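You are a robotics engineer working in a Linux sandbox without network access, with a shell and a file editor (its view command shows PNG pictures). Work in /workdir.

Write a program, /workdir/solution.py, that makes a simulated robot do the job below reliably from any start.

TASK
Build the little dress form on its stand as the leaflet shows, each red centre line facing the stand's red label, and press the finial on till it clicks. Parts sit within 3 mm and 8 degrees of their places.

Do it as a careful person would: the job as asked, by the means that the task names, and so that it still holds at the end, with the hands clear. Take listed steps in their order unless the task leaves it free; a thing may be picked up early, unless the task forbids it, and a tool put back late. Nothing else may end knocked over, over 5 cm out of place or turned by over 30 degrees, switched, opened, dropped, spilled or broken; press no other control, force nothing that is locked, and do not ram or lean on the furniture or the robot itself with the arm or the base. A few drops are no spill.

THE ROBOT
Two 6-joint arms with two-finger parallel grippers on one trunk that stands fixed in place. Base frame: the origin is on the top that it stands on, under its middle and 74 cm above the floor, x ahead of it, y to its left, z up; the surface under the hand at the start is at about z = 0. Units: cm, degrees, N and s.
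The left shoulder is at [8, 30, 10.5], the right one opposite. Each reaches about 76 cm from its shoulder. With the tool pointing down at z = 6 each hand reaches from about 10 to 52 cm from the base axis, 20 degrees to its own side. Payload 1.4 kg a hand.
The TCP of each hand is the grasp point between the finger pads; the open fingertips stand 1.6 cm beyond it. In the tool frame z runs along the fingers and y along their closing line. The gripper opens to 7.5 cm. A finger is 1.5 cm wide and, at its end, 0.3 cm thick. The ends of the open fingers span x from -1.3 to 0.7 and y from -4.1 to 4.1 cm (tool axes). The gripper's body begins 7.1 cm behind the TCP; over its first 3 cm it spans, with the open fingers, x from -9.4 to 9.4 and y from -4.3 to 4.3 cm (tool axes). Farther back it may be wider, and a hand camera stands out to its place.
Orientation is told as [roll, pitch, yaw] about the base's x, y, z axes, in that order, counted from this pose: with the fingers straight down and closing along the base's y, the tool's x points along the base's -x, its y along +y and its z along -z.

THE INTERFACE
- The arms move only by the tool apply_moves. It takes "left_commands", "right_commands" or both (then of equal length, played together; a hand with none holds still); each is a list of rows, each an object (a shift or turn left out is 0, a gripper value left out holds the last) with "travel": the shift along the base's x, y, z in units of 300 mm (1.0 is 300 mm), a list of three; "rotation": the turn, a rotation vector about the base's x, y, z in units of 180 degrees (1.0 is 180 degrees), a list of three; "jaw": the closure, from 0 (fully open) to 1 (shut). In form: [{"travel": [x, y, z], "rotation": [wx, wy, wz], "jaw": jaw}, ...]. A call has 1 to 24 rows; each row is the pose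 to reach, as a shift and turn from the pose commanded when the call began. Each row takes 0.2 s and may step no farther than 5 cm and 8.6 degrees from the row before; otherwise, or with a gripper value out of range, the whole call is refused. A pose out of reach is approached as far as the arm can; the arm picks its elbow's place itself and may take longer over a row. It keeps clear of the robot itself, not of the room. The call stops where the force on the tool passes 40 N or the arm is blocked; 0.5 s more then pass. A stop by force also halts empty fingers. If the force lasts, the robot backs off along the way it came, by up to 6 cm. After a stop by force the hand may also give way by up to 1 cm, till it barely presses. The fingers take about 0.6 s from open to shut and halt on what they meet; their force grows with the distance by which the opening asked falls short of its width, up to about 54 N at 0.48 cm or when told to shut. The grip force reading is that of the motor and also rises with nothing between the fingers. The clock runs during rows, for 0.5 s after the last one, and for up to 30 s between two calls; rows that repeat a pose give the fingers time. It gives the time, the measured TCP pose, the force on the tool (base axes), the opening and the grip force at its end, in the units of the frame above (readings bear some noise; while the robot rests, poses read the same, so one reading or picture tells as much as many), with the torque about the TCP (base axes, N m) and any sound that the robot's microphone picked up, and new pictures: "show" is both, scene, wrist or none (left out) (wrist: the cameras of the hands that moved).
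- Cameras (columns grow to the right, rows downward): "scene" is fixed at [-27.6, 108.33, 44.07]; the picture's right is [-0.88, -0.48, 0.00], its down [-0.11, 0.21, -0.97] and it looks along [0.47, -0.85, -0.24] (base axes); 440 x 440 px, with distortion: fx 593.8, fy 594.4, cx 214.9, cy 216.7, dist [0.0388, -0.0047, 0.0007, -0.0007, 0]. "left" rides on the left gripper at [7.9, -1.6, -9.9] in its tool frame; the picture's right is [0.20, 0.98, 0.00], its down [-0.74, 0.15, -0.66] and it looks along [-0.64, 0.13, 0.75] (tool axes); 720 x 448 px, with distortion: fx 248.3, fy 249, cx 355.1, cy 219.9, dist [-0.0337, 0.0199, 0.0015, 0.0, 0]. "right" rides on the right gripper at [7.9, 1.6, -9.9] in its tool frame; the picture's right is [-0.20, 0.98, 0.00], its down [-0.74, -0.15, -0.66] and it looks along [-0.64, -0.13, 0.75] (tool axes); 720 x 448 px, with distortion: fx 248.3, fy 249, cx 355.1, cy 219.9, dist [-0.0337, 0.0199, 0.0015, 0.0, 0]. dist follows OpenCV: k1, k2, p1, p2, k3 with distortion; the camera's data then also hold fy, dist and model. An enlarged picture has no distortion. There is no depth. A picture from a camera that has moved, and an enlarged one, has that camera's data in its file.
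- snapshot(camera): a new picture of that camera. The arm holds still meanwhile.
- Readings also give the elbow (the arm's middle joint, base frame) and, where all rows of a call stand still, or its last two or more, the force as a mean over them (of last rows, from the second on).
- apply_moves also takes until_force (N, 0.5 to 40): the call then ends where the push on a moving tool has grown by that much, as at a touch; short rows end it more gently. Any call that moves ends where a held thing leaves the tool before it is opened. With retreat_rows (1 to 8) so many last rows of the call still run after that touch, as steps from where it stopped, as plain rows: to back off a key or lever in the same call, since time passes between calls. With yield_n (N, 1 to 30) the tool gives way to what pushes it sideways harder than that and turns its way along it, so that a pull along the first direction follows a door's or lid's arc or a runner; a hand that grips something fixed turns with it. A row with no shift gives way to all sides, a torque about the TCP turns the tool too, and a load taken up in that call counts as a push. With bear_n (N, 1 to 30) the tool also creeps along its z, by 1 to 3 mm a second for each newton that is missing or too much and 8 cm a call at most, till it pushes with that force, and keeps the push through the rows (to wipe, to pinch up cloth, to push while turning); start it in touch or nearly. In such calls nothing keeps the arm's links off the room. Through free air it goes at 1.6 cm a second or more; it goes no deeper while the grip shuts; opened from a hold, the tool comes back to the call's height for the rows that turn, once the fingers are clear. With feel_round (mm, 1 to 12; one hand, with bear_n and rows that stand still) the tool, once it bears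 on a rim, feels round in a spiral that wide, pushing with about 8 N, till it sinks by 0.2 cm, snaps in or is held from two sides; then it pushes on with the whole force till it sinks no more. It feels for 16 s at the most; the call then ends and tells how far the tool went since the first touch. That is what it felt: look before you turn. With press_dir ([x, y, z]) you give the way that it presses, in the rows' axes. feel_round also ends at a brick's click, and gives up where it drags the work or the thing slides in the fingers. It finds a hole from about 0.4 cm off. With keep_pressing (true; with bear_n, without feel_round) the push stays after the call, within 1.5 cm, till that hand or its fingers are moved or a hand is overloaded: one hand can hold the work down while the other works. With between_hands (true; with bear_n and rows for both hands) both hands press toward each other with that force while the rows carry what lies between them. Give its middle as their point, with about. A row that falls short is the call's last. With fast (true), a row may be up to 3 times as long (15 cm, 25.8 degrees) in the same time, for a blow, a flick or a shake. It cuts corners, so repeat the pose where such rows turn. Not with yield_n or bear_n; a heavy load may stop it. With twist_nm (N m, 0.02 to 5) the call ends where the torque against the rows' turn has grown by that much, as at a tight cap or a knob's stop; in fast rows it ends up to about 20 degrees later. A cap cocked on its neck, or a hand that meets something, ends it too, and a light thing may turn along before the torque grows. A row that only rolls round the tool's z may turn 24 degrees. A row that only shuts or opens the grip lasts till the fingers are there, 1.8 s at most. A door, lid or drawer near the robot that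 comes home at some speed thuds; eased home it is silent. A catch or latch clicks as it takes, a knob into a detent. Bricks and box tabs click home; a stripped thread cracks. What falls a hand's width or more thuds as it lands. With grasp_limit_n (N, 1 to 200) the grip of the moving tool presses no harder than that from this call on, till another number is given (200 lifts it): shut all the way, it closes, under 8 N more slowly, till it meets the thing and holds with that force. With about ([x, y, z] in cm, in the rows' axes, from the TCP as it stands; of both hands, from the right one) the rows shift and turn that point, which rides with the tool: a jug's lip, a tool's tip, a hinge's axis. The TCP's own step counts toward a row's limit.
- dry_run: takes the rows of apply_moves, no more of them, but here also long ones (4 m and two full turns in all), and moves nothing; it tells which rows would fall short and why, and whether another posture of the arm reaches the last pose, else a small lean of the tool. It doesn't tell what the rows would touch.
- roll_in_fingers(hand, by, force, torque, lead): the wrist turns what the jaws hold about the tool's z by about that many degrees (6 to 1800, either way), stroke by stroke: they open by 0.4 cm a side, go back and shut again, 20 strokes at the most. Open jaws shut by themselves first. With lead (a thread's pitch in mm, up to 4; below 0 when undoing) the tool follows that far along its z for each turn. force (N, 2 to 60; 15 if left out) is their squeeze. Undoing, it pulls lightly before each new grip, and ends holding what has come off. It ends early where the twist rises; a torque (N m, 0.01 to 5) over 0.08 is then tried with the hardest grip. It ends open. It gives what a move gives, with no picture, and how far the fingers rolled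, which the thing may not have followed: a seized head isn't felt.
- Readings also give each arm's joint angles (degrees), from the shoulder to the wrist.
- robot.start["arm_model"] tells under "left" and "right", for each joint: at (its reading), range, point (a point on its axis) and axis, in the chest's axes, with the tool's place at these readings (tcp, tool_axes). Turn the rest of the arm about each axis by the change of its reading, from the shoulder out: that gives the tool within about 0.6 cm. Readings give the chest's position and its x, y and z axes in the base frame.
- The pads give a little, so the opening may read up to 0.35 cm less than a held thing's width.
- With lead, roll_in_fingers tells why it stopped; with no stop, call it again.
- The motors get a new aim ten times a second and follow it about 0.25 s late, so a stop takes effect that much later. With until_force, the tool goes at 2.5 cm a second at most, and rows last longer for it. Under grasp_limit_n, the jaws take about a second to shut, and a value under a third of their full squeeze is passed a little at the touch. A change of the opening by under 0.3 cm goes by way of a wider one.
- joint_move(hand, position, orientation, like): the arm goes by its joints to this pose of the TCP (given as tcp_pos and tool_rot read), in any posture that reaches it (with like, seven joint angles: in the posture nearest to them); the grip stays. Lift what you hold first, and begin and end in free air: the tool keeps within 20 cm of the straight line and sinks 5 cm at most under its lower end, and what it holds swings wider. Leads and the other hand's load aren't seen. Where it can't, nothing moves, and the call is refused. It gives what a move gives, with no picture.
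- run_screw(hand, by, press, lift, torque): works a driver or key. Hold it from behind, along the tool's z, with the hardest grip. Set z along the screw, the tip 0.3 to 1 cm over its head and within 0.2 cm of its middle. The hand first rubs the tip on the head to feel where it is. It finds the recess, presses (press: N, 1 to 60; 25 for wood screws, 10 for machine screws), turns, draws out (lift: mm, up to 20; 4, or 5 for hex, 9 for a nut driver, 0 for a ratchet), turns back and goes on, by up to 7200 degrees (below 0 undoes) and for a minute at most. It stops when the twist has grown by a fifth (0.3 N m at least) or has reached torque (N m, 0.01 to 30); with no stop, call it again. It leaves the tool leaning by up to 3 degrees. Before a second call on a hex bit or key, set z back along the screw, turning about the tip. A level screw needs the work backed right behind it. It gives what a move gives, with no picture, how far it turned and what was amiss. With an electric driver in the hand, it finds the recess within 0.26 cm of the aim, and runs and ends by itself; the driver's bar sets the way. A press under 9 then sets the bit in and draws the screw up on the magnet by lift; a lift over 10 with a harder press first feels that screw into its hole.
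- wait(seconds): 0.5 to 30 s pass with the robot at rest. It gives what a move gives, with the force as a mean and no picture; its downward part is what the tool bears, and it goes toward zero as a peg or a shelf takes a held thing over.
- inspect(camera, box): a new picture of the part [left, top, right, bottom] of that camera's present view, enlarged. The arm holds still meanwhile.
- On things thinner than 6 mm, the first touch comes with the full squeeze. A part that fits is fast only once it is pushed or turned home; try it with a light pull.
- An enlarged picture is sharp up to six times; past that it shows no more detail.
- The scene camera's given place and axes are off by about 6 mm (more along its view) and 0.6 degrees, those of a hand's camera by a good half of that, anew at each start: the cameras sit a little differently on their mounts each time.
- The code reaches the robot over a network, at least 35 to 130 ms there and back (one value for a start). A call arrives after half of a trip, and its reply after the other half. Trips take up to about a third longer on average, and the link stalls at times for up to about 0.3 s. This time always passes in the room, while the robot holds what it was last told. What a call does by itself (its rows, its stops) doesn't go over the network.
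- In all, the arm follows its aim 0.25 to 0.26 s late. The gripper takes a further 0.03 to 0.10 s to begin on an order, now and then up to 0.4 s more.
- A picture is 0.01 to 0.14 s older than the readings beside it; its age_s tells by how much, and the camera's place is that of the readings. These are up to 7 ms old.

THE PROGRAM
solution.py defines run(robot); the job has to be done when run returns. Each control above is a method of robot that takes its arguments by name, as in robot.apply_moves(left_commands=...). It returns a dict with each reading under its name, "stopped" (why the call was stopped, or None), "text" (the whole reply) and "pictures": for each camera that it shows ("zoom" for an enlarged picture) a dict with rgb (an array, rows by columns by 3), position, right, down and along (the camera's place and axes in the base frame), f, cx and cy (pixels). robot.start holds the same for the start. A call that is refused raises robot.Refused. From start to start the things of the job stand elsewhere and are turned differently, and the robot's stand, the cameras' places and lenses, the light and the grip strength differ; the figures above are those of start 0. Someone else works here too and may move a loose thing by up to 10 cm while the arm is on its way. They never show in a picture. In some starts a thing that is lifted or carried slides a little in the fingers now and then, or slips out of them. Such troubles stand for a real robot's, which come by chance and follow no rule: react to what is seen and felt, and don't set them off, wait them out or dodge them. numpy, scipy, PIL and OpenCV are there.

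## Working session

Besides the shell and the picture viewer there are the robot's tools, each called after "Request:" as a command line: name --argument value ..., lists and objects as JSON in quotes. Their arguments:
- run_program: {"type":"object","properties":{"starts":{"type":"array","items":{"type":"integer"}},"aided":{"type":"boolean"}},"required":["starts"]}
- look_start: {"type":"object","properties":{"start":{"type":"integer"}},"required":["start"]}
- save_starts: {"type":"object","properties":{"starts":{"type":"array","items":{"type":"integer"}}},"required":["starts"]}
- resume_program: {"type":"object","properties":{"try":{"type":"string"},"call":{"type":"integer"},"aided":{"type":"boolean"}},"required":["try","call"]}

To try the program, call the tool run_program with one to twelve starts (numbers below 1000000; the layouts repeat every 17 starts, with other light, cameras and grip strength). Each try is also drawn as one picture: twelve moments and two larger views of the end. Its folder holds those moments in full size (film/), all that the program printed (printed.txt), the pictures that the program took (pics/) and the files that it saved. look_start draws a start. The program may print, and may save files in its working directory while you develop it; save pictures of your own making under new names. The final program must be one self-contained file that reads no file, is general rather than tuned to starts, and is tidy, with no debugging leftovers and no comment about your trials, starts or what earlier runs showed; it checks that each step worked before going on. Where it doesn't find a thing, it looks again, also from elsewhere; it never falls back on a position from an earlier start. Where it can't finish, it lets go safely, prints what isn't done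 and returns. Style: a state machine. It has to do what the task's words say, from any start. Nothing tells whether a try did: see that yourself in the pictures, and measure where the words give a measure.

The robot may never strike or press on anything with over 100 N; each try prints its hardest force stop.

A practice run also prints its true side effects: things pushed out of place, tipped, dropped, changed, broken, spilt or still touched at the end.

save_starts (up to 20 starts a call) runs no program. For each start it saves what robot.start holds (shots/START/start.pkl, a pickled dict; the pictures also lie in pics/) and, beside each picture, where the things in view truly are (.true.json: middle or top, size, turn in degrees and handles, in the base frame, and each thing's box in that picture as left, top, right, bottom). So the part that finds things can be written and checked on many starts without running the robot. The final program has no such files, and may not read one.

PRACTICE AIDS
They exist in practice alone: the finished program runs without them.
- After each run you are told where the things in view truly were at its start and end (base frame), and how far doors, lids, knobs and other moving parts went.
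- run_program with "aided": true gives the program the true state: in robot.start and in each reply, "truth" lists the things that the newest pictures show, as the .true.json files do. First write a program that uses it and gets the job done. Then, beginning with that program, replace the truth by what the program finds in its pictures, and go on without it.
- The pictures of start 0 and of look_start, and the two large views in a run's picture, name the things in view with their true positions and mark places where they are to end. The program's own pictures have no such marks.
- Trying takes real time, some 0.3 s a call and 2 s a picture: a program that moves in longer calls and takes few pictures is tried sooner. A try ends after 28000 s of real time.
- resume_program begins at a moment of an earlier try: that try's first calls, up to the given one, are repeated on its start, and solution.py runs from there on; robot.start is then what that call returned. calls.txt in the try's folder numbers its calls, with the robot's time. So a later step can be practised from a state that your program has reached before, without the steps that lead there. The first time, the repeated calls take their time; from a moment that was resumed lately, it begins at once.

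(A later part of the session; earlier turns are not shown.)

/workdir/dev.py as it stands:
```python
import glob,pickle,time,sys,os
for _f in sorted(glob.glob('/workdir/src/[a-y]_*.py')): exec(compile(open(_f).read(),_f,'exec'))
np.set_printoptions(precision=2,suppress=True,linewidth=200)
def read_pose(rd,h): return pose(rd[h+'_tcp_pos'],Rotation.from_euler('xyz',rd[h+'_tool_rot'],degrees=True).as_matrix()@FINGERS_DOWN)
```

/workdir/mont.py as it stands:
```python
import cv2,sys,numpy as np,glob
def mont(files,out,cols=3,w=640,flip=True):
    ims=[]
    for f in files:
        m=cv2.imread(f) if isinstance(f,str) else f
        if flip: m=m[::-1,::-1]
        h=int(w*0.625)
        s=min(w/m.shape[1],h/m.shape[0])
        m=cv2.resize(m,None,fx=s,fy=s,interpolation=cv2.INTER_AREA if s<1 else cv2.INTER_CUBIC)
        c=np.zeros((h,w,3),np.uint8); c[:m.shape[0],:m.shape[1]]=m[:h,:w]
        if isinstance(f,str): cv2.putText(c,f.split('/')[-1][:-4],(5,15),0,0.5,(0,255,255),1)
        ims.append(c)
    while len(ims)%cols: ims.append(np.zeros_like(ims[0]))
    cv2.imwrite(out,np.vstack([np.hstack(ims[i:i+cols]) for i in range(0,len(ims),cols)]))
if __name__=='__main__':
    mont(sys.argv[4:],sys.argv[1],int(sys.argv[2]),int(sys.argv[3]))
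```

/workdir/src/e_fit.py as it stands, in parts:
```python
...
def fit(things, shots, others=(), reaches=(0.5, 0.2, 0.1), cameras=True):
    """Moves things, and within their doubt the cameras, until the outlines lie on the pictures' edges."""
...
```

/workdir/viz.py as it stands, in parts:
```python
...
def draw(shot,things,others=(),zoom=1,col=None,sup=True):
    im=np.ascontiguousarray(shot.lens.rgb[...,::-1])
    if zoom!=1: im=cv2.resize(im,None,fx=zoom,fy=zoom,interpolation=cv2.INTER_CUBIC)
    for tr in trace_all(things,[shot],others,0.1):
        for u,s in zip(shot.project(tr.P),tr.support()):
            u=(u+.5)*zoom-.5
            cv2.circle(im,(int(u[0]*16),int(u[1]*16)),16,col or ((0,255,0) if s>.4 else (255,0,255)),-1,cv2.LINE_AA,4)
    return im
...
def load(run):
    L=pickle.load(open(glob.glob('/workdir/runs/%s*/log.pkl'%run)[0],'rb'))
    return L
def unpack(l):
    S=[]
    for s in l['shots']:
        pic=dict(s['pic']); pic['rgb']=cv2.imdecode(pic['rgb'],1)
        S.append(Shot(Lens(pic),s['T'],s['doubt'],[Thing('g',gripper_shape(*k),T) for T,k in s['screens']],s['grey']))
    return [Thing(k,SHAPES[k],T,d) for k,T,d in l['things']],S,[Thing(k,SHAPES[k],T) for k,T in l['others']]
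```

```bash
cd /workdir; cut -c1-250 runs/014_start3/printed.txt | head -110
```

```text
== state s2 call 171 clock None real 1 cpu 0
hip right grip [ 0.63 -0.    7.35] yaw 180.0 lean 140.0 final True [31.64  8.03  9.54] yaw -91.1 lean 0.5 0.2 s
 pre hip [ 49.23 -18.87   0.6 ] yaw 118.9 lean 0.0 (np.float64(0.04797266037769181), 485) [([49.4, -12.5, 4.0], 123.0, 0, [0.6, 7.4])]
 MOVED [ 49.51 -12.43   0.6 ] yaw 123.0 lean 0.0
hip right grip [0.   0.41 7.45] yaw -90.0 lean 160.0 final False [21.6 -7.   0.6] yaw -160.0 lean 0.0 0.2 s
 pre hip [ 49.58 -12.33   0.57] yaw 122.9 lean 0.0 (np.float64(0.831886368804049), 560) [([49.4, -12.5, 4.0], 123.0, 0, [0.6, 7.4])]
 at [ 0.14 -0.    0.09] [-1.9, 0.1, 1.5]
 gap 2.3 2.36 50.2 [0.0, 0.3, 0.9]
 lifted gap 2.3 [-2.8, -0.5, -3.1]
hip left grip [-0.   -0.47  7.44] yaw 90.0 lean 155.0 final True [31.64  8.03  9.54] yaw -91.1 lean 0.5 0.2 s
 pre hip [22.03 -7.26  0.59] yaw -159.8 lean 0.0 (np.float64(0.854478835557617), 634) [([22.0, -7.4, 4.0], -160.0, 0, [0.6, 7.4])]
 at [-0.03 -0.01  0.1 ] [-0.6, 0.2, -0.3]
 gap 2.3 2.36 50.7 [0.3, -0.3, 1.2]
 lifted gap 2.3 [0.2, 0.3, -2.0]
 view [35.5  -4.37 19.6 ] yaw 105.0 lean 115.0 [  5.41 -24.84   4.72] own [-12.38  -1.59  14.73] 0.3 s
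  look hover miss [-0.23 -0.25  4.14] ang [ 0.93 -0.41 -0.48] | load [-0.02  0.24  0.12] [0.02 0.03 0.12] base [-0.19  0.15 -0.16] [-0.03 -0.02 -0.  ] sup 0.88/901 0.61/331 F [-0.1  0.1 -0.9]
   settle [0.07 0.08 2.41]
   settle [0.05 0.04 2.33]
   settle [0.02 0.   2.33]
  look near miss [-0.01  0.03  2.38] ang [-0.18  0.18 -0.35] | load [-0.03 -0.   -0.01] [-0. -0. -0.] base [ 0.1  -0.01  0.22] [-0.01 -0.02 -0.02] sup 0.87/903 0.60/258 F [ 0.2  0.  -1.2]
   peck None [-0.07  0.02  1.87] F [ 0.4 -0.6 -0.4]
   peck None [ 0.   -0.    1.86] F [ 0.  -0.5  0.2]
   peck None [-0.07 -0.02  1.66] F [ 0.   0.6 -1.6]
  look in miss [-0.04  0.07  1.67] ang [-0.02 -0.    0.13] | load [-0.06 -0.01  0.  ] [0. 0. 0.] base [0.06 0.03 0.13] [-0.01 -0.02 -0.02] sup 0.88/934 0.55/249 F [-0.4  1.2 -2.5]
  down to 0.68 None [-0.02 -0.02  0.7 ] F [ 0.9  0.5 -0.6]
  down to 0.05 None [ 0.03 -0.03  0.11] F [ 0.6 -0.6  1.2]
  down to -0.15 None [-0.01  0.07  0.1 ] F [ 0.6 -1.4  1.2]
  look seated miss [-0.04  0.08  0.09] ang [-0.33 -0.37 -0.33] | load [0.03 0.02 0.02] [ 0. -0. -0.] base [0.07 0.11 0.35] [ 0.03 -0.05 -0.01] sup 0.84/937 0.58/156 F [ 0.5 -0.8  0.4]
 after [0.   0.09 0.38] [31.61  7.93  9.57] yaw -91.0 lean 0.2 (np.float64(0.8711547853789955), 1065) [([31.8, 8.0, 13.0], -91.0, 0, [9.6, 16.4])] [([31.6, 8.0, 2.6], -90.0, 0, [0.6, 4.6])] [([31.6, 8.0, 6.8], 179.0, 0, [2.0, 11.6])]
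== state s3 call 245 clock 346.0 real 126 cpu 3
waist left grip [-0.   -0.52  5.04] yaw 90.0 lean 150.0 final True [31.6   7.91 15.2 ] yaw -91.0 lean 0.2 0.2 s
 pre waist [32.04 26.5   0.6 ] yaw -128.6 lean 0.0 (np.float64(0.920740485303374), 483) [([32.0, 26.5, 2.8], -129.0, 0, [0.6, 5.0])]
 at [-0.08  0.03  0.05] [0.0, 0.9, 1.3]
 gap 2.28 2.36 50.2 [-1.4, 0.5, 2.8]
 lifted gap 2.28 [-1.1, 0.6, -2.5]
 view [32.1  -5.21 25.88] yaw 90.0 lean 115.0 [ -1.22 -25.52   6.22] own [-12.79  -1.58  11.34] 0.2 s
  look hover miss [-0.01  0.09  3.53] ang [ 0.81 -0.34 -0.36] | load [-0.05  0.1   0.07] [-0.04  0.03  0.09] base [-0.05  0.16  0.21] [0.03 0.05 0.  ] sup 0.84/731 0.82/928 F [-0.5  0.6 -0.3]
   settle [0.   0.09 1.52]
   settle [-0.02  0.04  1.53]
  look near miss [-0.04  0.01  1.52] ang [ 0.12  0.   -0.17] | load [-0.    0.02  0.05] [-0.01  0.    0.01] base [-0.14  0.02 -0.  ] [0.02 0.02 0.  ] sup 0.86/813 0.87/795 F [ 0.2 -0.4 -0.8]
   peck None [0.03 0.02 0.82] F [ 1.4 -2.7  1.3]
  look in miss [-0.02 -0.    0.77] ang [ 0.16  0.06 -0.15] | load [-0.04 -0.02 -0.01] [-0. -0. -0.] base [ 0.03 -0.06  0.04] [ 0.01 -0.   -0.01] sup 0.88/817 0.90/734 F [ 0.7 -0.2  0.8]
  down to 0.39 None [ 0.01 -0.03  0.4 ] F [0.3 0.  0.5]
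  down to 0.05 None [-0.05  0.02  0.24] F [ 0.8 -1.5 -0.3]
  down to -0.15 None [ 0.01  0.02 -0.05] F [ 0.6 -0.5  1.6]
  look seated miss [-0.01 -0.01 -0.04] ang [-0.11 -0.02  0.16] | load [0.06 0.   0.02] [ 0. -0. -0.] base [ 0.05 -0.02 -0.26] [ 0.02  0.01 -0.01] sup 0.74/810 0.76/724 F [0.6 0.3 1.3]
 after [ 0.02 -0.03  0.47] [31.69  8.   15.17] yaw -90.7 lean 0.1 (np.float64(0.7707381623724587), 943) [([31.6, 8.0, 17.4], -91.0, 0, [15.2, 19.6])] [([31.6, 8.0, 2.6], -90.0, 0, [0.6, 4.6])] [([31.6, 8.0, 6.8], 179.0, 0, [2.0, 11.6])]
== state s4 call 290 clock 395.1 real 195 cpu 5
bust left grip [-0.   -0.69  8.82] yaw 90.0 lean 130.0 final True [31.7   7.99 18.39] yaw -90.7 lean 0.1 0.2 s
 pre bust [41.01 35.72  0.6 ] yaw -88.5 lean 0.0 (np.float64(0.7844978801563414), 612) [([40.6, 35.7, 4.8], -89.0, 0, [0.6, 9.0])]
 at [ 0.02 -0.03 -0.02] [-0.8, 0.1, 0.5]
 gap 1.29 1.34 50.5 [0.6, 0.2, 0.1]
 lifted gap 1.29 [-0.1, 0.6, -2.2]
 view [32.2  -5.07 27.97] yaw 90.0 lean 115.0 [ -1.21 -25.48   5.12] own [-13.74  -1.62  10.69] 0.2 s
  look hover miss [0.18 0.56 3.64] ang [0.93 0.01 0.11] | load [-0.25  0.75  0.09] [ 0.2   0.06 -0.07] base [ 0.09 -0.1  -0.27] [-0.01 -0.01 -0.01] sup 0.82/1102 0.75/571 F [ 0.3 -0.1 -1.2]
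   settle [ 0.01 -0.05  1.67]
   settle [0.01 0.03 1.53]
  look near miss [-0.   -0.1   1.45] ang [-0.22 -0.17  0.03] | load [-0.04 -0.18  0.04] [-0.01  0.   -0.  ] base [-0.07 -0.05  0.22] [-0.02  0.01 -0.01] sup 0.82/1114 0.74/506 F [ 0.1 -0.6  0.1]
   settle [-0.03 -0.01  1.39]
   peck None [ 0.06 -0.01  0.98] F [-0.7  0.2 -0.3]
  look in miss [-0.04 -0.05  0.96] ang [ 0.12  0.04 -0.19] | load [0.03 0.03 0.03] [ 0. -0. -0.] base [-0.03  0.07 -0.1 ] [ 0.03  0.02 -0.01] sup 0.82/1116 0.74/477 F [-0.7 -0.7 -0.5]
  down to 0.39 None [-0.03  0.05  0.36] F [-0.2 -0.7  0.1]
  down to 0.05 None [-0.02  0.01 -0.02] F [ 0.4 -1.  -0.1]
  down to -0.15 None [-0.04 -0.08 -0.02] F [ 0.6  0.4 -0.4]
  look seated miss [0.02 0.02 0.02] ang [-0.29 -0.21 -0.17] | load [-0.02  0.03 -0.02] [ 0.  0. -0.] base [0.23 0.05 0.29] [ 0.01 -0.03 -0.01] sup 0.83/1124 0.78/483 F [ 0.  -0.7 -0.6]
 after [ 0.03 -0.02  0.33] [31.62  8.01 18.32] yaw -90.8 lean 0.2 (np.float64(0.8175107694762678), 1084) [([31.2, 8.0, 22.6], -91.0, 0, [18.4, 26.8])] [([31.6, 8.0, 2.6], -90.0, 0, [0.6, 4.6])] []
== state s5 call 336 clock 446.6 real 269 cpu 7
arm right grip [-1.4   0.    4.88] yaw 0.0 lean 170.0 final False [ 26.6 -22.    0.6] yaw -60.0 lean 0.0 0.4 s
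 pre arm [ 27.31 -29.59  -0.01] yaw 23.8 lean 0.0 (np.float64(0.7285755395588398), 249) [([27.0, -29.8, 3.6], 24.0, 0, [0.0, 7.2]), ([22.1, 27.7, 4.2], 60.0, 0, [0.6, 7.8])]
 at [0.03 0.03 0.04] [0.3, -0.4, -0.2]
 gap 2.48 2.676965740483946 49.8 [0.1, 0.7, 0.4]
 lifted gap 2.48 [-0.3, -0.1, -0.4]
arm right grip [ 0.83 -0.39  4.85] yaw 155.0 lean 145.0 final True [31.54  1.64 17.67] yaw -90.8 lean 0.2 0.3 s
 pre arm [ 26.65 -21.84   0.61] yaw -58.8 lean 0.0 (np.float64(0.9677621560111723), 172) [([26.5, -21.6, 4.2], -60.0, 0, [0.6, 7.8]), ([22.1, 27.7, 4.2], 60.0, 0, [0.6, 7.8])]
 at [0.03 0.   0.01] [-1.2, -0.1, 0.4]
 gap 2.43 2.446592245662635 50.3 [0.0, 0.3, 0.7]
 lifted gap 2.43 [-0.6, -0.3, -2.0]
 view [22.22 11.71 28.63] yaw -45.0 lean 130.0 [-19.8   16.36   5.22] own [ -7.37 -12.94   5.33] 0.5 s
  look hover miss [-0.18 -0.43  3.04] ang [-0.31  0.76  0.8 ] | load [-0.29  0.5  -0.08] [-0.03 -0.01  0.  ] base [-0.14  0.04 -0.19] [ 0.03 -0.03 -0.  ] sup 0.82/280 0.79/986 F [ 0.1 -0.6 -0.5]
   settle [0.18 0.19 2.15]
   settle [0.04 0.09 2.05]
   settle [0.08 0.01 1.99]
   settle [0.1  0.15 1.97]
  look near miss [0.13 0.06 2.14] ang [-0.22 -0.28 -0.57] | load [-0.15 -0.17 -0.05] [ 0.    0.01 -0.01] base [ 0.97 -0.35  0.5 ] [ 0.    0.09 -0.  ] sup 0.77/286 0.84/877 F [-0.7 -1.4  4.5]
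   settle [0.22 0.21 2.12]
   peck None [0.46 0.29 2.06] F [ 0.4 -2.1 10.3]
  look in miss [0.12 0.01 2.19] ang [ 1.89 -2.42 -1.06] | load [-0.01 -0.14 -0.05] [ 0.01  0.   -0.  ] base [0.51 0.55 1.03] [0.16 0.26 0.02] sup 0.77/282 0.84/928 F [-0.2 -2.3 10.1]
  blocked
   settle [ 0.12 -0.01  1.98]
   settle [ 0.07 -0.11  1.86]
   settle [-0.73 -1.25 -2.07]
   settle [-0.96 -0.9  -0.35]
   peck None [0.64 0.67 1.75] F [ 2.1 -0.4  4.2]
  look in miss [0.63 0.53 1.74] ang [ 2.05 -1.96 -1.59] | load [-0.3   0.11 -0.31] [ 0. -0. -0.] base [-0.23 -0.08  1.97] [-0.06  0.2   0.02] sup 0.79/257 0.09/936 F [ 0.5 -1.   2.7]
  blocked
   settle [-0.18  0.04  1.43]
   settle [-0.17 -0.15  1.34]
   [400] extra {'heard': 'thud'}
   settle [-0.06 -0.05  1.31]
   settle [0.08 0.06 1.38]
   peck None [0.   0.12 0.58] F [ 0.6 -0.2  1.1]
  look in miss [0.29 0.3  0.6 ] ang [-0.95  0.82  3.14] | load [0.29 0.39 0.11] [-0.01 -0.01  0.02] base [ 0.51 -0.29 -3.  ] [-0.06  0.02  0.01] sup 0.78/193 0.16/859 F [0.3 0.2 0.5]
  down to 0.39 None [-0.06  0.08  0.4 ] F [1.1 0.1 0.1]
  down to 0.05 None [-0.08  0.02  0.19] F [2.2 2.6 1.8]
  down to -0.15 None [ 0.08 -0.05 -0.16] F [0.3 1.7 0.3]
  look seated miss [ 0.2  -0.07 -0.17] ang [-0.55 -0.12  1.45] | load [ 0.34 -0.25  0.35] [-0.01 -0.    0.01] base [ 0.53 -0.08 -1.98] [-0.04  0.07  0.02] sup 0.73/193 0.16/878 F [1.2 0.3 0.8]
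 after [ 0.46 -0.45  4.76] [31.97  2.01 17.12] yaw -90.8 lean 3.4 (np.float64(0.06380344217527087), 286) [([32.3, -3.4, 2.0], 17.0, 91, [0.2, 3.8]), ([22.1, 27.7, 4.2], 60.0, 0, [0.6, 7.8])] [([31.6, 8.1, 2.6], -90.0, 0, [0.6, 4.6])] [([31.6, 8.1, 6.
Traceback (most recent call last):
```

```bash
cd /workdir && cat > t19.py <<'E'
from viz import *
L=load(sys.argv[1]); print([(i,l['tag'],l['things'][0][0]) for i,l in enumerate(L)][-25:])
ims=[]
for i in map(int,sys.argv[2:]):
    T,S,O=unpack(L[i]); fit(T,S,O)
    for s in S: ims.append(draw(s,T,O) if os.environ.get('D') else np.ascontiguousarray(s.lens.rgb[...,::-1]))
if ims: mont(ims,'v/a.png',2,720)
E
python3 t19.py 014; python3 t19.py 014 -8 -7 >/dev/null
```

```text
[(4, 'near', 'hip'), (5, 'in', 'hip'), (6, 'seated', 'hip'), (7, 'after', 'hip'), (8, 'pre', 'waist'), (9, 'hover', 'waist'), (10, 'near', 'waist'), (11, 'in', 'waist'), (12, 'seated', 'waist'), (13, 'after', 'waist'), (14, 'pre', 'bust'), (15, 'hover', 'bust'), (16, 'near', 'bust'), (17, 'in', 'bust'), (18, 'seated', 'bust'), (19, 'after', 'bust'), (20, 'pre', 'arm'), (21, 'pre', 'arm'), (22, 'hover', 'arm'), (23, 'near', 'arm'), (24, 'in', 'arm'), (25, 'in', 'arm'), (26, 'in', 'arm'), (27, 'seated', 'arm'), (28, 'after', 'arm')]
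```

View /workdir/v/a.png

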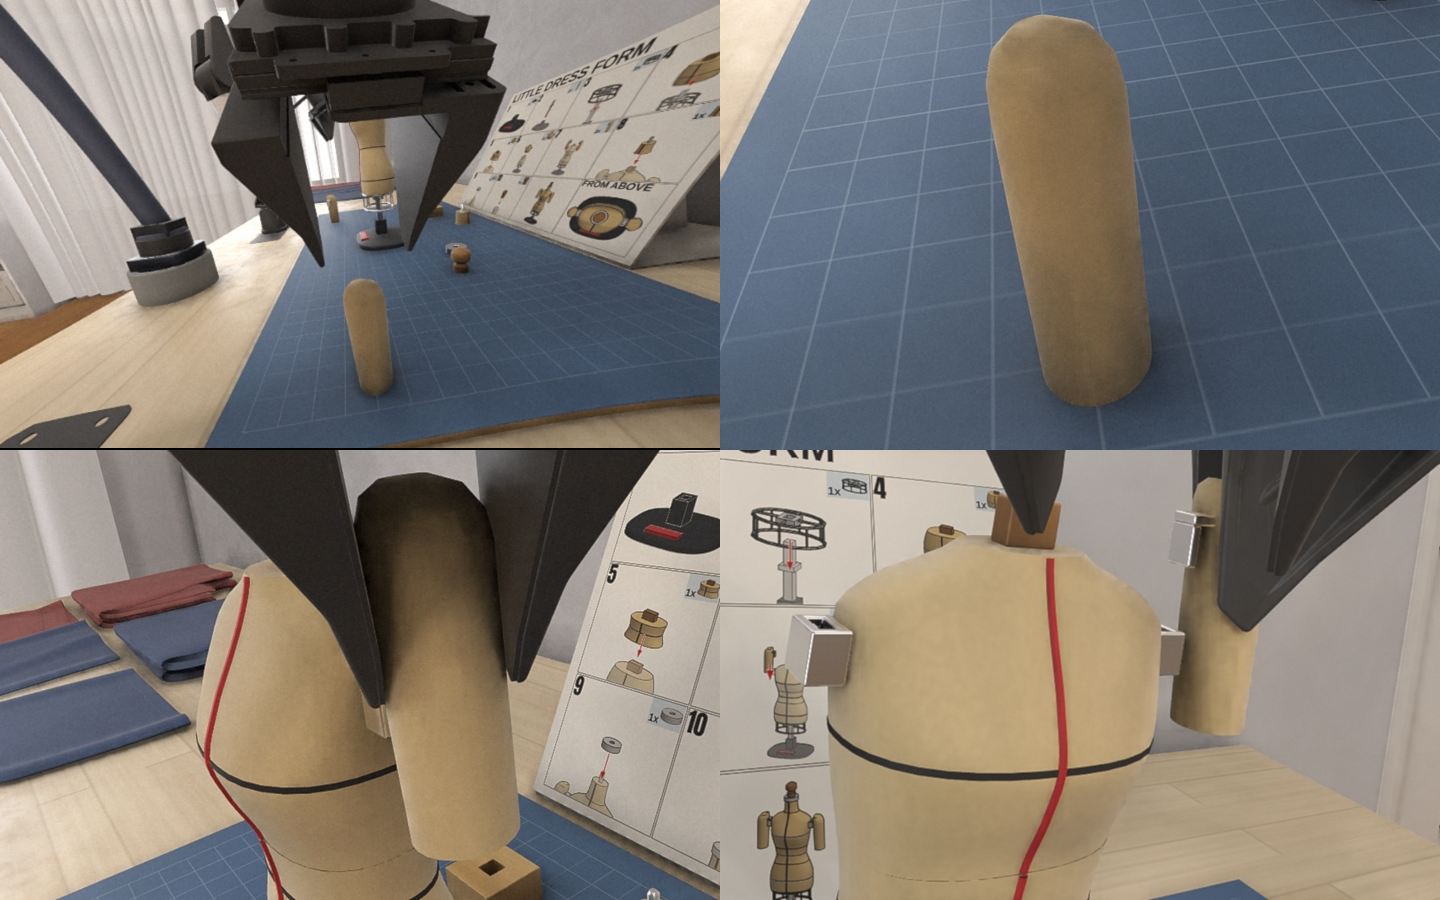

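```bash
cd /workdir && D=1 python3 t19.py 014 23 24 >/dev/null
```

```text
(no output)
```

View /workdir/v/a.png

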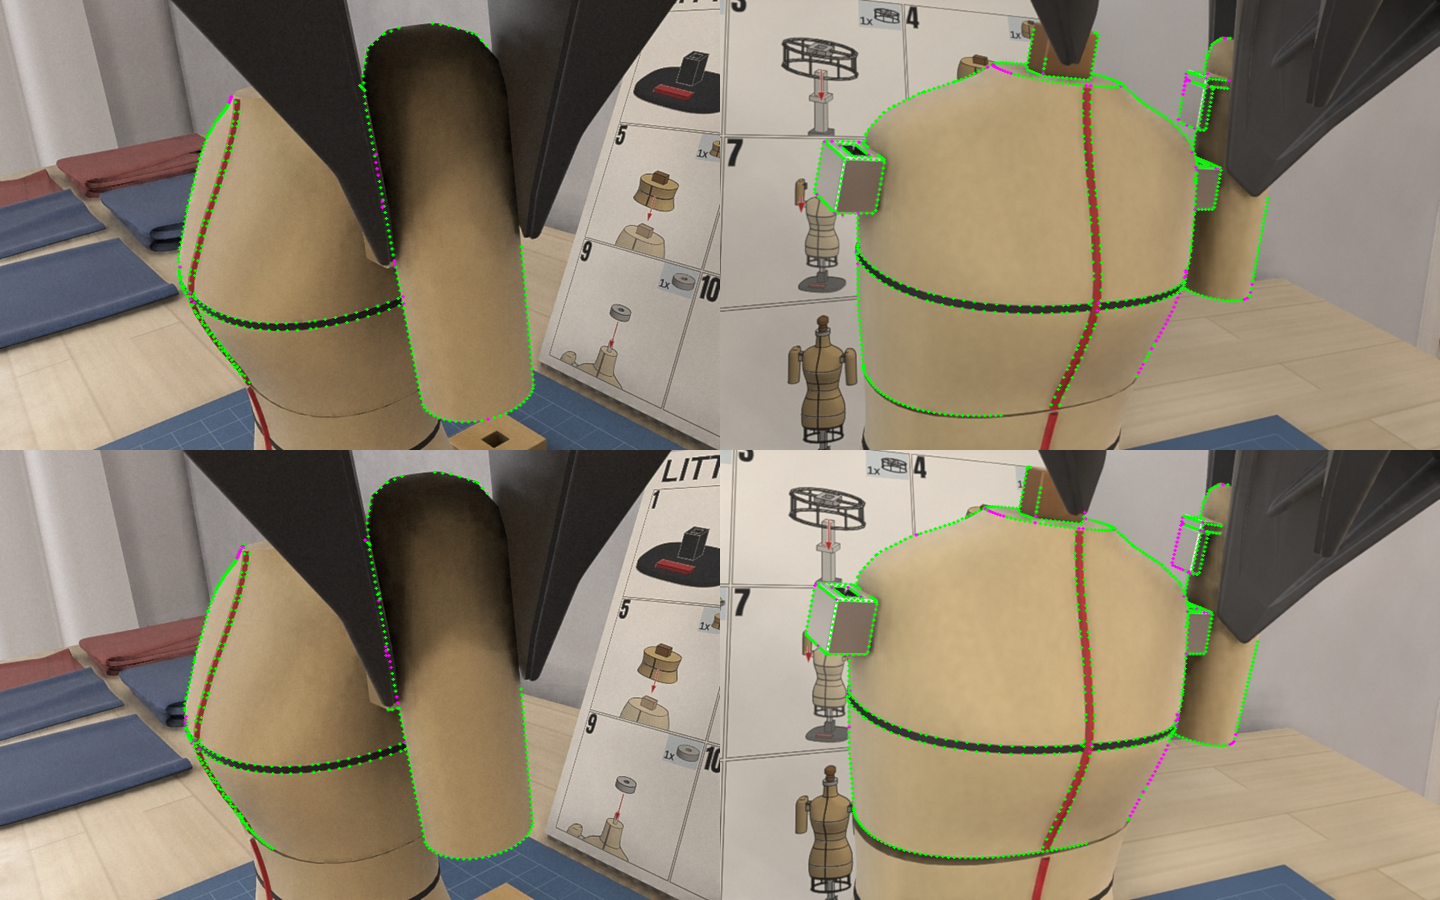

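```bash
cd /workdir && ls && wc -l src/*.py xlib.py e4.py && cat mk.sh && cat src/a_geom.py src/b_view.py
```

```text
dev.py
e1.py
e2.py
e3.py
e4.py
fake.py
fitshape.py
g006.pkl
grid.py
init.json
kin.py
lay.py
lib0.py
lib1.py
mk.sh
mont.py
pics
runs
shapes.json
shapes_dev.py
shots
solution.py
src
start0
t1.py
t10.py
t11.py
t12.py
t13.py
t14.py
t15.py
t16.py
t17.py
t18.py
t19.py
t2.py
t3.py
t4.py
t5.py
t6.py
t7.py
t8.py
t9.py
v
viz.py
xlib.py
  219 src/a_geom.py
  201 src/b_view.py
  200 src/c_shape.py
   85 src/d_parts.py
  154 src/e_fit.py
  178 src/f_room.py
  179 src/g_rig.py
  224 src/h_plan.py
   89 xlib.py
   89 e4.py
 1618 total
#!/bin/bash
cat src/[a-y]_*.py xlib.py $1 > solution.py
"""Builds the little dress form on its stand.

Lengths are in cm and angles in degrees unless a name says otherwise; a pose is a 4 x 4 matrix.
The readings of the arms are some degrees off, so every hand camera is located on the grid of the
project board, the arms are calibrated from that, and parts are measured by fitting their outlines.
"""
import functools
import itertools

import cv2
import numpy as np
from scipy import ndimage
from scipy.sparse.csgraph import dijkstra
from scipy.spatial import ConvexHull
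from scipy.spatial.distance import cdist
from scipy.spatial.transform import Rotation

# ---------------------------------------------------------------- poses

EX, EY, EZ = np.eye(3)
HANDS = ('left', 'right')
SIDE = {'left': 1, 'right': -1}
OTHER = {'left': 'right', 'right': 'left'}
FINGERS_DOWN = np.diag([-1.0, 1.0, -1.0])


def spin(w):
    """Rotation matrix of a rotation vector in radians."""
    return cv2.Rodrigues(np.asarray(w, float))[0]


def spin_vector(R):
    return Rotation.from_matrix(R).as_rotvec()


def rx(a):
    return spin(np.radians(a) * EX)


def ry(a):
    return spin(np.radians(a) * EY)


def rz(a):
    return spin(np.radians(a) * EZ)


def pose(p=(0, 0, 0), R=None):
    T = np.eye(4)
    T[:3, 3] = p
    if R is not None:
        T[:3, :3] = R
    return T


def inverse(T):
    return pose(-T[:3, :3].T @ T[:3, 3], T[:3, :3].T)


def carry(T, points):
    return np.asarray(points, float) @ T[:3, :3].T + T[:3, 3]


def shifted(T, d):
    return pose(T[:3, 3] + d, T[:3, :3])


def nudged(T, d):
    """The pose turned about its own origin by d[:3] (radians) and shifted by d[3:], in base axes."""
    return pose(T[:3, 3] + d[3:], spin(d[:3]) @ T[:3, :3])


def difference(A, B):
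    """The nudge that takes pose B to pose A."""
    return np.r_[spin_vector(A[:3, :3] @ B[:3, :3].T), A[:3, 3] - B[:3, 3]]


def apart(A, B):
    """Distance and angle between two poses."""
    d = difference(A, B)
    return np.linalg.norm(d[3:]), np.degrees(np.linalg.norm(d[:3]))


def unit(v):
    return v / np.maximum(np.linalg.norm(v, axis=-1, keepdims=True), 1e-12)


def wrap(a):
    return (a + 180) % 360 - 180


def yaw_of(T):
    return np.degrees(np.arctan2(T[1, 0] - T[0, 1], T[0, 0] + T[1, 1]))


def lean_of(T):
    return np.degrees(np.arccos(np.clip(T[2, 2], -1, 1)))


def aim(heading, tilt):
    """Tool axes: closing line level, fingers swung from straight down towards the heading."""
    return rz(heading) @ ry(-tilt) @ FINGERS_DOWN


def turn_between(a, b):
    axis = np.cross(a, b)
    return spin(unit(axis) * np.arctan2(np.linalg.norm(axis), a @ b))


# ---------------------------------------------------------------- the arms' kinematics

JOINT_LOW = np.array([-148.0, -88, 2, -88, 2, -118])
JOINT_HIGH = np.array([173.0, 118, 175, 88, 178, 118])
UPPER_ARM, FOREARM, FOREARM_KINK, WRIST, HAND, HAND_OFFSET = 26.4, 25.22, 13.76, 7.54, 16.48, 4.4
TURRET = np.array([6.0, 30.0, 10.5])


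def forward(hand, q):
    """The tool's pose, and the places of shoulder, elbow, wrist, knuckle and wrist motor."""
    side = SIDE[hand]
    R = rz(-side * q[0])
    fore, tip = np.radians([q[1] + q[2] - FOREARM_KINK, q[1]])
    shoulder = TURRET * [1, side, 1] + 2 * R[:, 0]
    elbow = shoulder + UPPER_ARM * R @ [np.sin(tip), 0, np.cos(tip)]
    wrist = elbow + FOREARM * R @ [np.sin(fore), 0, np.cos(fore)]
    R = R @ ry(q[1] + q[2] + q[3] - 180)
    knuckle = wrist - WRIST * R[:, 2]
    joints = np.array([shoulder, elbow, wrist, knuckle, knuckle + 5 * R[:, 0]])
    R = R @ rx(side * (q[4] - 90)) @ rz(side * q[5])
    return pose(knuckle - R @ [HAND_OFFSET, 0, HAND], R @ FINGERS_DOWN), joints


def joints_for(hand, T, stretch=0.96):
    """Joint angles for one tool pose or a stack of them; NaN where the arm is too short."""
    side = SIDE[hand]
    W = T[..., :3, 3] - HAND_OFFSET * T[..., :3, 0] - HAND * T[..., :3, 2] - TURRET * [1, side, 1]
    turn = np.arctan2(W[..., 1], W[..., 0])
    c, s = np.cos(turn)[..., None], np.sin(turn)[..., None]
    M = T[..., :3, :3] * np.diag(FINGERS_DOWN)
    out, across, up = c * M[..., 0, :] + s * M[..., 1, :], c * M[..., 1, :] - s * M[..., 0, :], M[..., 2, :]
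    pitch = np.arctan2(out[..., 2], up[..., 2])
    r = np.hypot(W[..., 0], W[..., 1]) - 2 + WRIST * np.sin(pitch)
    z = W[..., 2] + WRIST * np.cos(pitch)
    cosine = (r * r + z * z - UPPER_ARM ** 2 - FOREARM ** 2) / (2 * UPPER_ARM * FOREARM)
    bend = np.arccos(np.where(np.abs(cosine) < stretch, np.clip(cosine, -1, 1), np.nan))
    lift = np.arctan2(r, z) - np.arctan2(FOREARM * np.sin(bend), UPPER_ARM + FOREARM * np.cos(bend))
    q = np.stack([-side * turn, lift, bend, pitch - lift - bend, -side * np.arcsin(np.clip(across[..., 2], -1, 1)),
                  side * np.arctan2(across[..., 0], across[..., 1])], -1)
    return np.degrees(q) + [0, 0, FOREARM_KINK, 180 - FOREARM_KINK, 90, 0]


def joint_room(q):
    """Degrees left to the nearest joint stop."""
    return np.nan_to_num(np.minimum(q - JOINT_LOW, JOINT_HIGH - q).min(-1), nan=-99.0)


class ArmModel:
    """Maps motor readings to the true poses of camera and fingers; learns from located pictures."""
    SPREAD = np.r_[[2.5] * 6, [0.4] * 4, [0.5] * 3, [1.0] * 3, [0.35] * 3, [0.8, 0.8, 1.5]]
    REST = np.array([0.0, 10, 80, 65])
    NOISE = np.r_[np.radians([0.1] * 3), [0.045] * 3]

    def __init__(self, hand, mount):
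        self.hand = hand
        self.mount = mount
        self.eye = mount.copy()
        self.errors = np.zeros(len(self.SPREAD))
        self.covariance = np.diag(self.SPREAD ** 2)
        self.sightings = []

    def camera(self, q, errors=None):
        e = self.errors if errors is None else errors
        bent = q + e[:6]
        bent[1:5] += e[6:10] * np.radians(q[1:5] - np.r_[self.REST[1:], 90])
        T = forward(self.hand, bent)[0] @ pose(e[16:19], spin(np.radians(e[19:22]))) @ self.mount
        foot = TURRET * [1, SIDE[self.hand], 0]
        return pose(foot + e[10:13], spin(np.radians(e[13:16]))) @ shifted(T, -foot)

    def tool(self, q):
        return self.camera(q) @ inverse(self.eye)

    def joints(self, T):
        """Motor angles that truly bring the fingers to T."""
        read = T
        for _ in range(3):
            q = joints_for(self.hand, read)
            if np.isnan(q).any():
                return q
            read = read @ inverse(self.tool(q)) @ T
        return joints_for(self.hand, read)

    def slopes(self, q):
        T = self.camera(q)
        return np.array([difference(self.camera(q, self.errors + step), T)
                         for step in np.eye(len(self.errors)) * 1e-3]).T / 1e-3

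    def doubt(self, q):
        """Covariance of the predicted camera pose."""
        J = self.slopes(q)
        return J @ self.covariance @ J.T + np.diag(self.NOISE ** 2)

    def learn(self, q, T, covariance):
        weight = np.linalg.inv(covariance + np.diag(self.NOISE ** 2))
        self.sightings.append([q, T, weight, self.slopes(q)])
        early = len(self.sightings) < 8
        for _ in range(2 if early else 1):
            H = np.diag(self.SPREAD ** -2.0)
            g = -H @ self.errors
            for sighting in self.sightings:
                if early:
                    sighting[3] = self.slopes(sighting[0])
                at, seen, W, J = sighting
                r = difference(seen, self.camera(at))
                W = W if early else W / max(1, r @ W @ r / 15)
                H += J.T @ W @ J
                g += J.T @ W @ r
            self.covariance = np.linalg.inv(H)
            self.errors = self.errors + self.covariance @ g


# ---------------------------------------------------------------- pictures and the board's grid

BOARD_TOP = 0.6
BOARD_HALF = np.array([19.0, 34.0])
GRID = 2.0


class Lens:
    """One picture with its projection."""

    def __init__(self, picture):
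        self.rgb = picture['rgb']
        self.f = np.array([picture['f'], picture.get('fy', picture['f'])])
        self.centre = np.array([picture['cx'], picture['cy']])
        self.distortion = picture.get('dist')
        self.size = np.array(self.rgb.shape[1::-1])
        self.blurred = {}

    def pixels(self, C):
        xy = C[..., :2] / np.maximum(C[..., 2:], 1e-3)
        if self.distortion is not None:
            k1, k2, p1, p2, k3 = self.distortion
            x, y = xy[..., 0], xy[..., 1]
            r2 = np.minimum(x * x + y * y, 3.5)
            g = 1 + r2 * (k1 + r2 * (k2 + r2 * k3))
            xy = xy * g[..., None] + np.stack([2 * p1 * x * y + p2 * (r2 + 2 * np.minimum(x * x, 4)),
                                               p1 * (r2 + 2 * np.minimum(y * y, 4)) + 2 * p2 * x * y], -1)
        return xy * self.f + self.centre

    def rays(self, uv):
        C = np.c_[(uv - self.centre) / self.f, np.ones(len(uv))]
        if self.distortion is not None:
            for _ in range(7):
                C[:, :2] += 0.85 * (uv - self.pixels(C)) / self.f
        return C

    def shows(self, uv, border=2):
        return ((uv >= border) & (uv <= self.size - 1 - border)).all(-1)

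    def tones(self, sigma):
        """The smoothed logarithm of the colours."""
        if sigma not in self.blurred:
            if len(self.blurred) > 2:
                self.blurred.clear()
            self.blurred[sigma] = np.log(cv2.GaussianBlur(self.rgb.astype('f4'), (0, 0), sigma) + 12)
        return self.blurred[sigma]


def stated_pose(picture):
    u, _, v = np.linalg.svd(np.c_[picture['right'], picture['down'], picture['along']])
    return pose(picture['position'], u @ v)


def sample(image, uv):
    flat = uv.reshape(-1, 1, 2).astype('f4')
    pieces = [cv2.remap(image, flat[i:i + 30000], None, cv2.INTER_LINEAR, borderMode=cv2.BORDER_REPLICATE)
              for i in range(0, len(flat), 30000)]
    return np.concatenate(pieces or [np.zeros(0)]).reshape(uv.shape[:-1] + image.shape[2:])


def blueness(lens):
    tones = lens.tones(1.0)
    return tones[..., 2] - tones[..., 0]


def crest_points(lens, strength, angle, where):
    """Rays through the crest of a response, and normals of the planes that hold its lines."""
    y, x = np.nonzero(where)
    uv = np.c_[x, y].astype(float)
    n = np.c_[np.cos(angle[y, x]), np.sin(angle[y, x])]
    middle, before, after = strength[y, x], sample(strength, uv - n), sample(strength, uv + n)
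    crest = (middle >= before) & (middle > after)
    offset = np.clip(0.5 * (before - after) / np.minimum(before + after - 2 * middle, -1e-9), -0.6, 0.6)
    uv, n = (uv + n * offset[:, None])[crest], n[crest]
    C = lens.rays(uv)
    return C, unit(np.cross(C, lens.rays(uv + n[:, ::-1] * [-1, 1])))


def board_marks(lens):
    """Points on the grid's lines and on the border of the blue."""
    blue = cv2.erode((blueness(lens) > 0.2).astype('u1'), np.ones((7, 7), 'u1'))
    inside = blue > 0
    if inside.sum() < 500:
        return None
    rgb = lens.rgb.astype('f4')
    grey = cv2.GaussianBlur(np.log(rgb[..., 0] + rgb[..., 1] + 10), (0, 0), 1.0)
    xx, yy, xy = (cv2.Sobel(grey, cv2.CV_32F, *order) / 4 for order in ((2, 0), (0, 2), (1, 1)))
    spread = np.hypot((xx - yy) / 2, xy)
    ridge = spread - (xx + yy) / 2
    weight = np.maximum(ridge, 0) * inside
    a, b, m = (cv2.GaussianBlur(part * weight, (0, 0), 2.5) for part in ((yy - xx) / 2, -xy, spread))
    least = max(0.004, 3 * np.median(np.abs(xx + yy)[inside]))
    lines = crest_points(lens, ridge, np.arctan2(b, a) / 2, inside & (ridge > least) & (np.hypot(a, b) > 0.6 * m))
    red = cv2.GaussianBlur(rgb[..., 0], (0, 0), 0.9)
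    gx, gy = cv2.Sobel(red, cv2.CV_32F, 1, 0) / 8, cv2.Sobel(red, cv2.CV_32F, 0, 1) / 8
    angle = np.arctan2(cv2.GaussianBlur(2 * gx * gy, (0, 0), 2), cv2.GaussianBlur(gx * gx - gy * gy, (0, 0), 2)) / 2
    steep = np.hypot(gx, gy)
    border = (cv2.dilate(blue, np.ones((11, 11), 'u1')) > 0) & ~inside & (steep > 5)
    return lines, crest_points(lens, steep, angle, border)


def ground_points(C, T, z=BOARD_TOP):
    D = C @ T[:3, :3].T
    return T[:3, 3] + D * ((z - T[2, 3]) / np.minimum(D[:, 2], -1e-3))[:, None]


class GridFit:
    """Locates a camera on the board's grid; poses here are in the board's own frame."""
    CORNER = GRID - BOARD_HALF

    def __init__(self, lens, marks, guess, slack):
        (C, N), self.border = marks
        keep = (np.abs(ground_points(C, guess)[:, :2]) < BOARD_HALF + slack).all(1)
        along = np.abs(N @ guess[:3, :3].T)[:, :2]
        keep &= along.min(1) < 0.25
        self.C, self.axis = C[keep], along[keep].argmax(1)
        self.rows = np.arange(len(self.C))
        self.f = lens.f[0]
        self.guess = guess

    def misses(self, T):
        """Pixels from each mark to the nearest grid line, and their slopes."""
        corner = self.CORNER[self.axis]
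        line = corner + GRID * np.round((ground_points(self.C, T)[self.rows, self.axis] - corner) / GRID)
        to_line = np.zeros((len(line), 3))
        to_line[self.rows, self.axis] = line - T[self.axis, 3]
        to_line[:, 2] = BOARD_TOP - T[2, 3]
        direction = np.eye(3)[1 - self.axis]
        M, D = np.cross(to_line, direction), self.C @ T[:3, :3].T
        scale = self.f / np.linalg.norm((M @ T[:3, :3])[:, :2], axis=1)
        return (M * D).sum(1) * scale, np.c_[np.cross(D, M), np.cross(D, direction)] * scale[:, None]

    def refine(self, T, widths=(2.5, 2, 1.5, 1, 1, 0.7, 0.5, 0.5, 0.5)):
        for width in widths:
            e, J = self.misses(T)
            w = 1 / (1 + (e / width) ** 2) ** 2
            H = (J.T * w) @ J + np.diag([10, 10, 10, 0.1, 0.1, 0.1])
            T = nudged(T, -np.linalg.solve(H, (J.T * w) @ e))
        return T, np.linalg.inv(H), np.mean(np.abs(e) < 0.6)

    def search(self, turn, rise, count=4):
        """Poses near the guess under which the marks fall into step with the grid."""
        thin = slice(None, None, max(1, len(self.C) // 500))
        C, axis = self.C[thin], self.axis[thin]
        heights = self.guess[2, 3] - BOARD_TOP + np.arange(-rise, rise + 0.01, 0.2)
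        angles = np.radians(np.arange(-turn, turn + 0.01, 1.0))
        found = []
        for w in itertools.product(angles, repeat=3):
            if np.linalg.norm(w) > np.radians(turn) + 1e-6:
                continue
            R = spin(w) @ self.guess[:3, :3]
            D = C @ R.T
            slope = (D[np.arange(len(D)), axis] / np.maximum(-D[:, 2], 0.01)).astype('f4')
            phase = (2 * np.pi / GRID * heights).astype('f4')[:, None] * slope
            groups = np.c_[axis == 0, axis == 1].astype('f4')
            sums = np.cos(phase) @ groups + 1j * (np.sin(phase) @ groups)
            best = np.abs(sums).sum(1).argmax()
            xy = self.CORNER - np.angle(sums[best]) * GRID / (2 * np.pi)
            found.append((np.abs(sums[best]).sum(), pose([*xy, heights[best] + BOARD_TOP], R)))
        return [T for _, T in sorted(found, key=lambda item: -item[0])[:count]]

    def pick_square(self, T, doubt):
        """Settles by how many squares the pose is off, from the board's border and the guess."""
        T = shifted(T, np.r_[GRID * np.round((self.guess[:2, 3] - T[:2, 3]) / GRID), 0])
        rays, normals = self.border
        edge, marks = ground_points(rays, T), ground_points(self.C, T)[np.abs(self.misses(T)[0]) < 0.6]
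        steps = GRID * np.arange(-2, 3)
        for a in (0, 1):
            on_line = edge[np.abs(normals @ T[1 - a, :3]) < 0.06, a]
            votes = [(np.abs(np.abs(on_line + s) - BOARD_HALF[a]) < 0.7).sum()
                     - (np.abs(marks[:, a] + s) > BOARD_HALF[a] - GRID + 0.3).sum()
                     - 6 * (T[a, 3] + s - self.guess[a, 3]) ** 2 / doubt[3 + a, 3 + a] for s in steps]
            T[a, 3] += steps[np.argmax(votes)]
        return T


def locate_on_board(lens, guess, doubt, board):
    """The camera's true pose and its covariance, or None where the grid doesn't show well enough."""
    marks = board_marks(lens)
    if marks is None:
        return None
    axes = np.kron(np.eye(2), board[:3, :3])
    doubt = axes.T @ doubt @ axes
    turn = np.degrees(np.sqrt(np.diag(doubt)[:3].max()))
    grid = GridFit(lens, marks, inverse(board) @ guess, 1 + 2 * turn)
    if len(grid.C) < 200 or min((grid.axis == 0).sum(), (grid.axis == 1).sum()) < 40:
        return None
    T, covariance, share = grid.refine(grid.guess)
    if share < 0.8:
        starts = grid.search(int(np.clip(np.ceil(2.5 * turn), 2, 8)), np.clip(2 * turn, 0.6, 2.4))
        T, covariance, share = max((grid.refine(start) for start in starts), key=lambda fit: fit[2])
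    if share < 0.8:
        return None
    T = grid.pick_square(T, doubt)
    covariance = covariance * 0.6
    off = difference(T, grid.guess)
    if off @ np.linalg.solve(doubt + covariance, off) > 400:
        return None
    return board @ T, axes @ covariance @ axes.T
```

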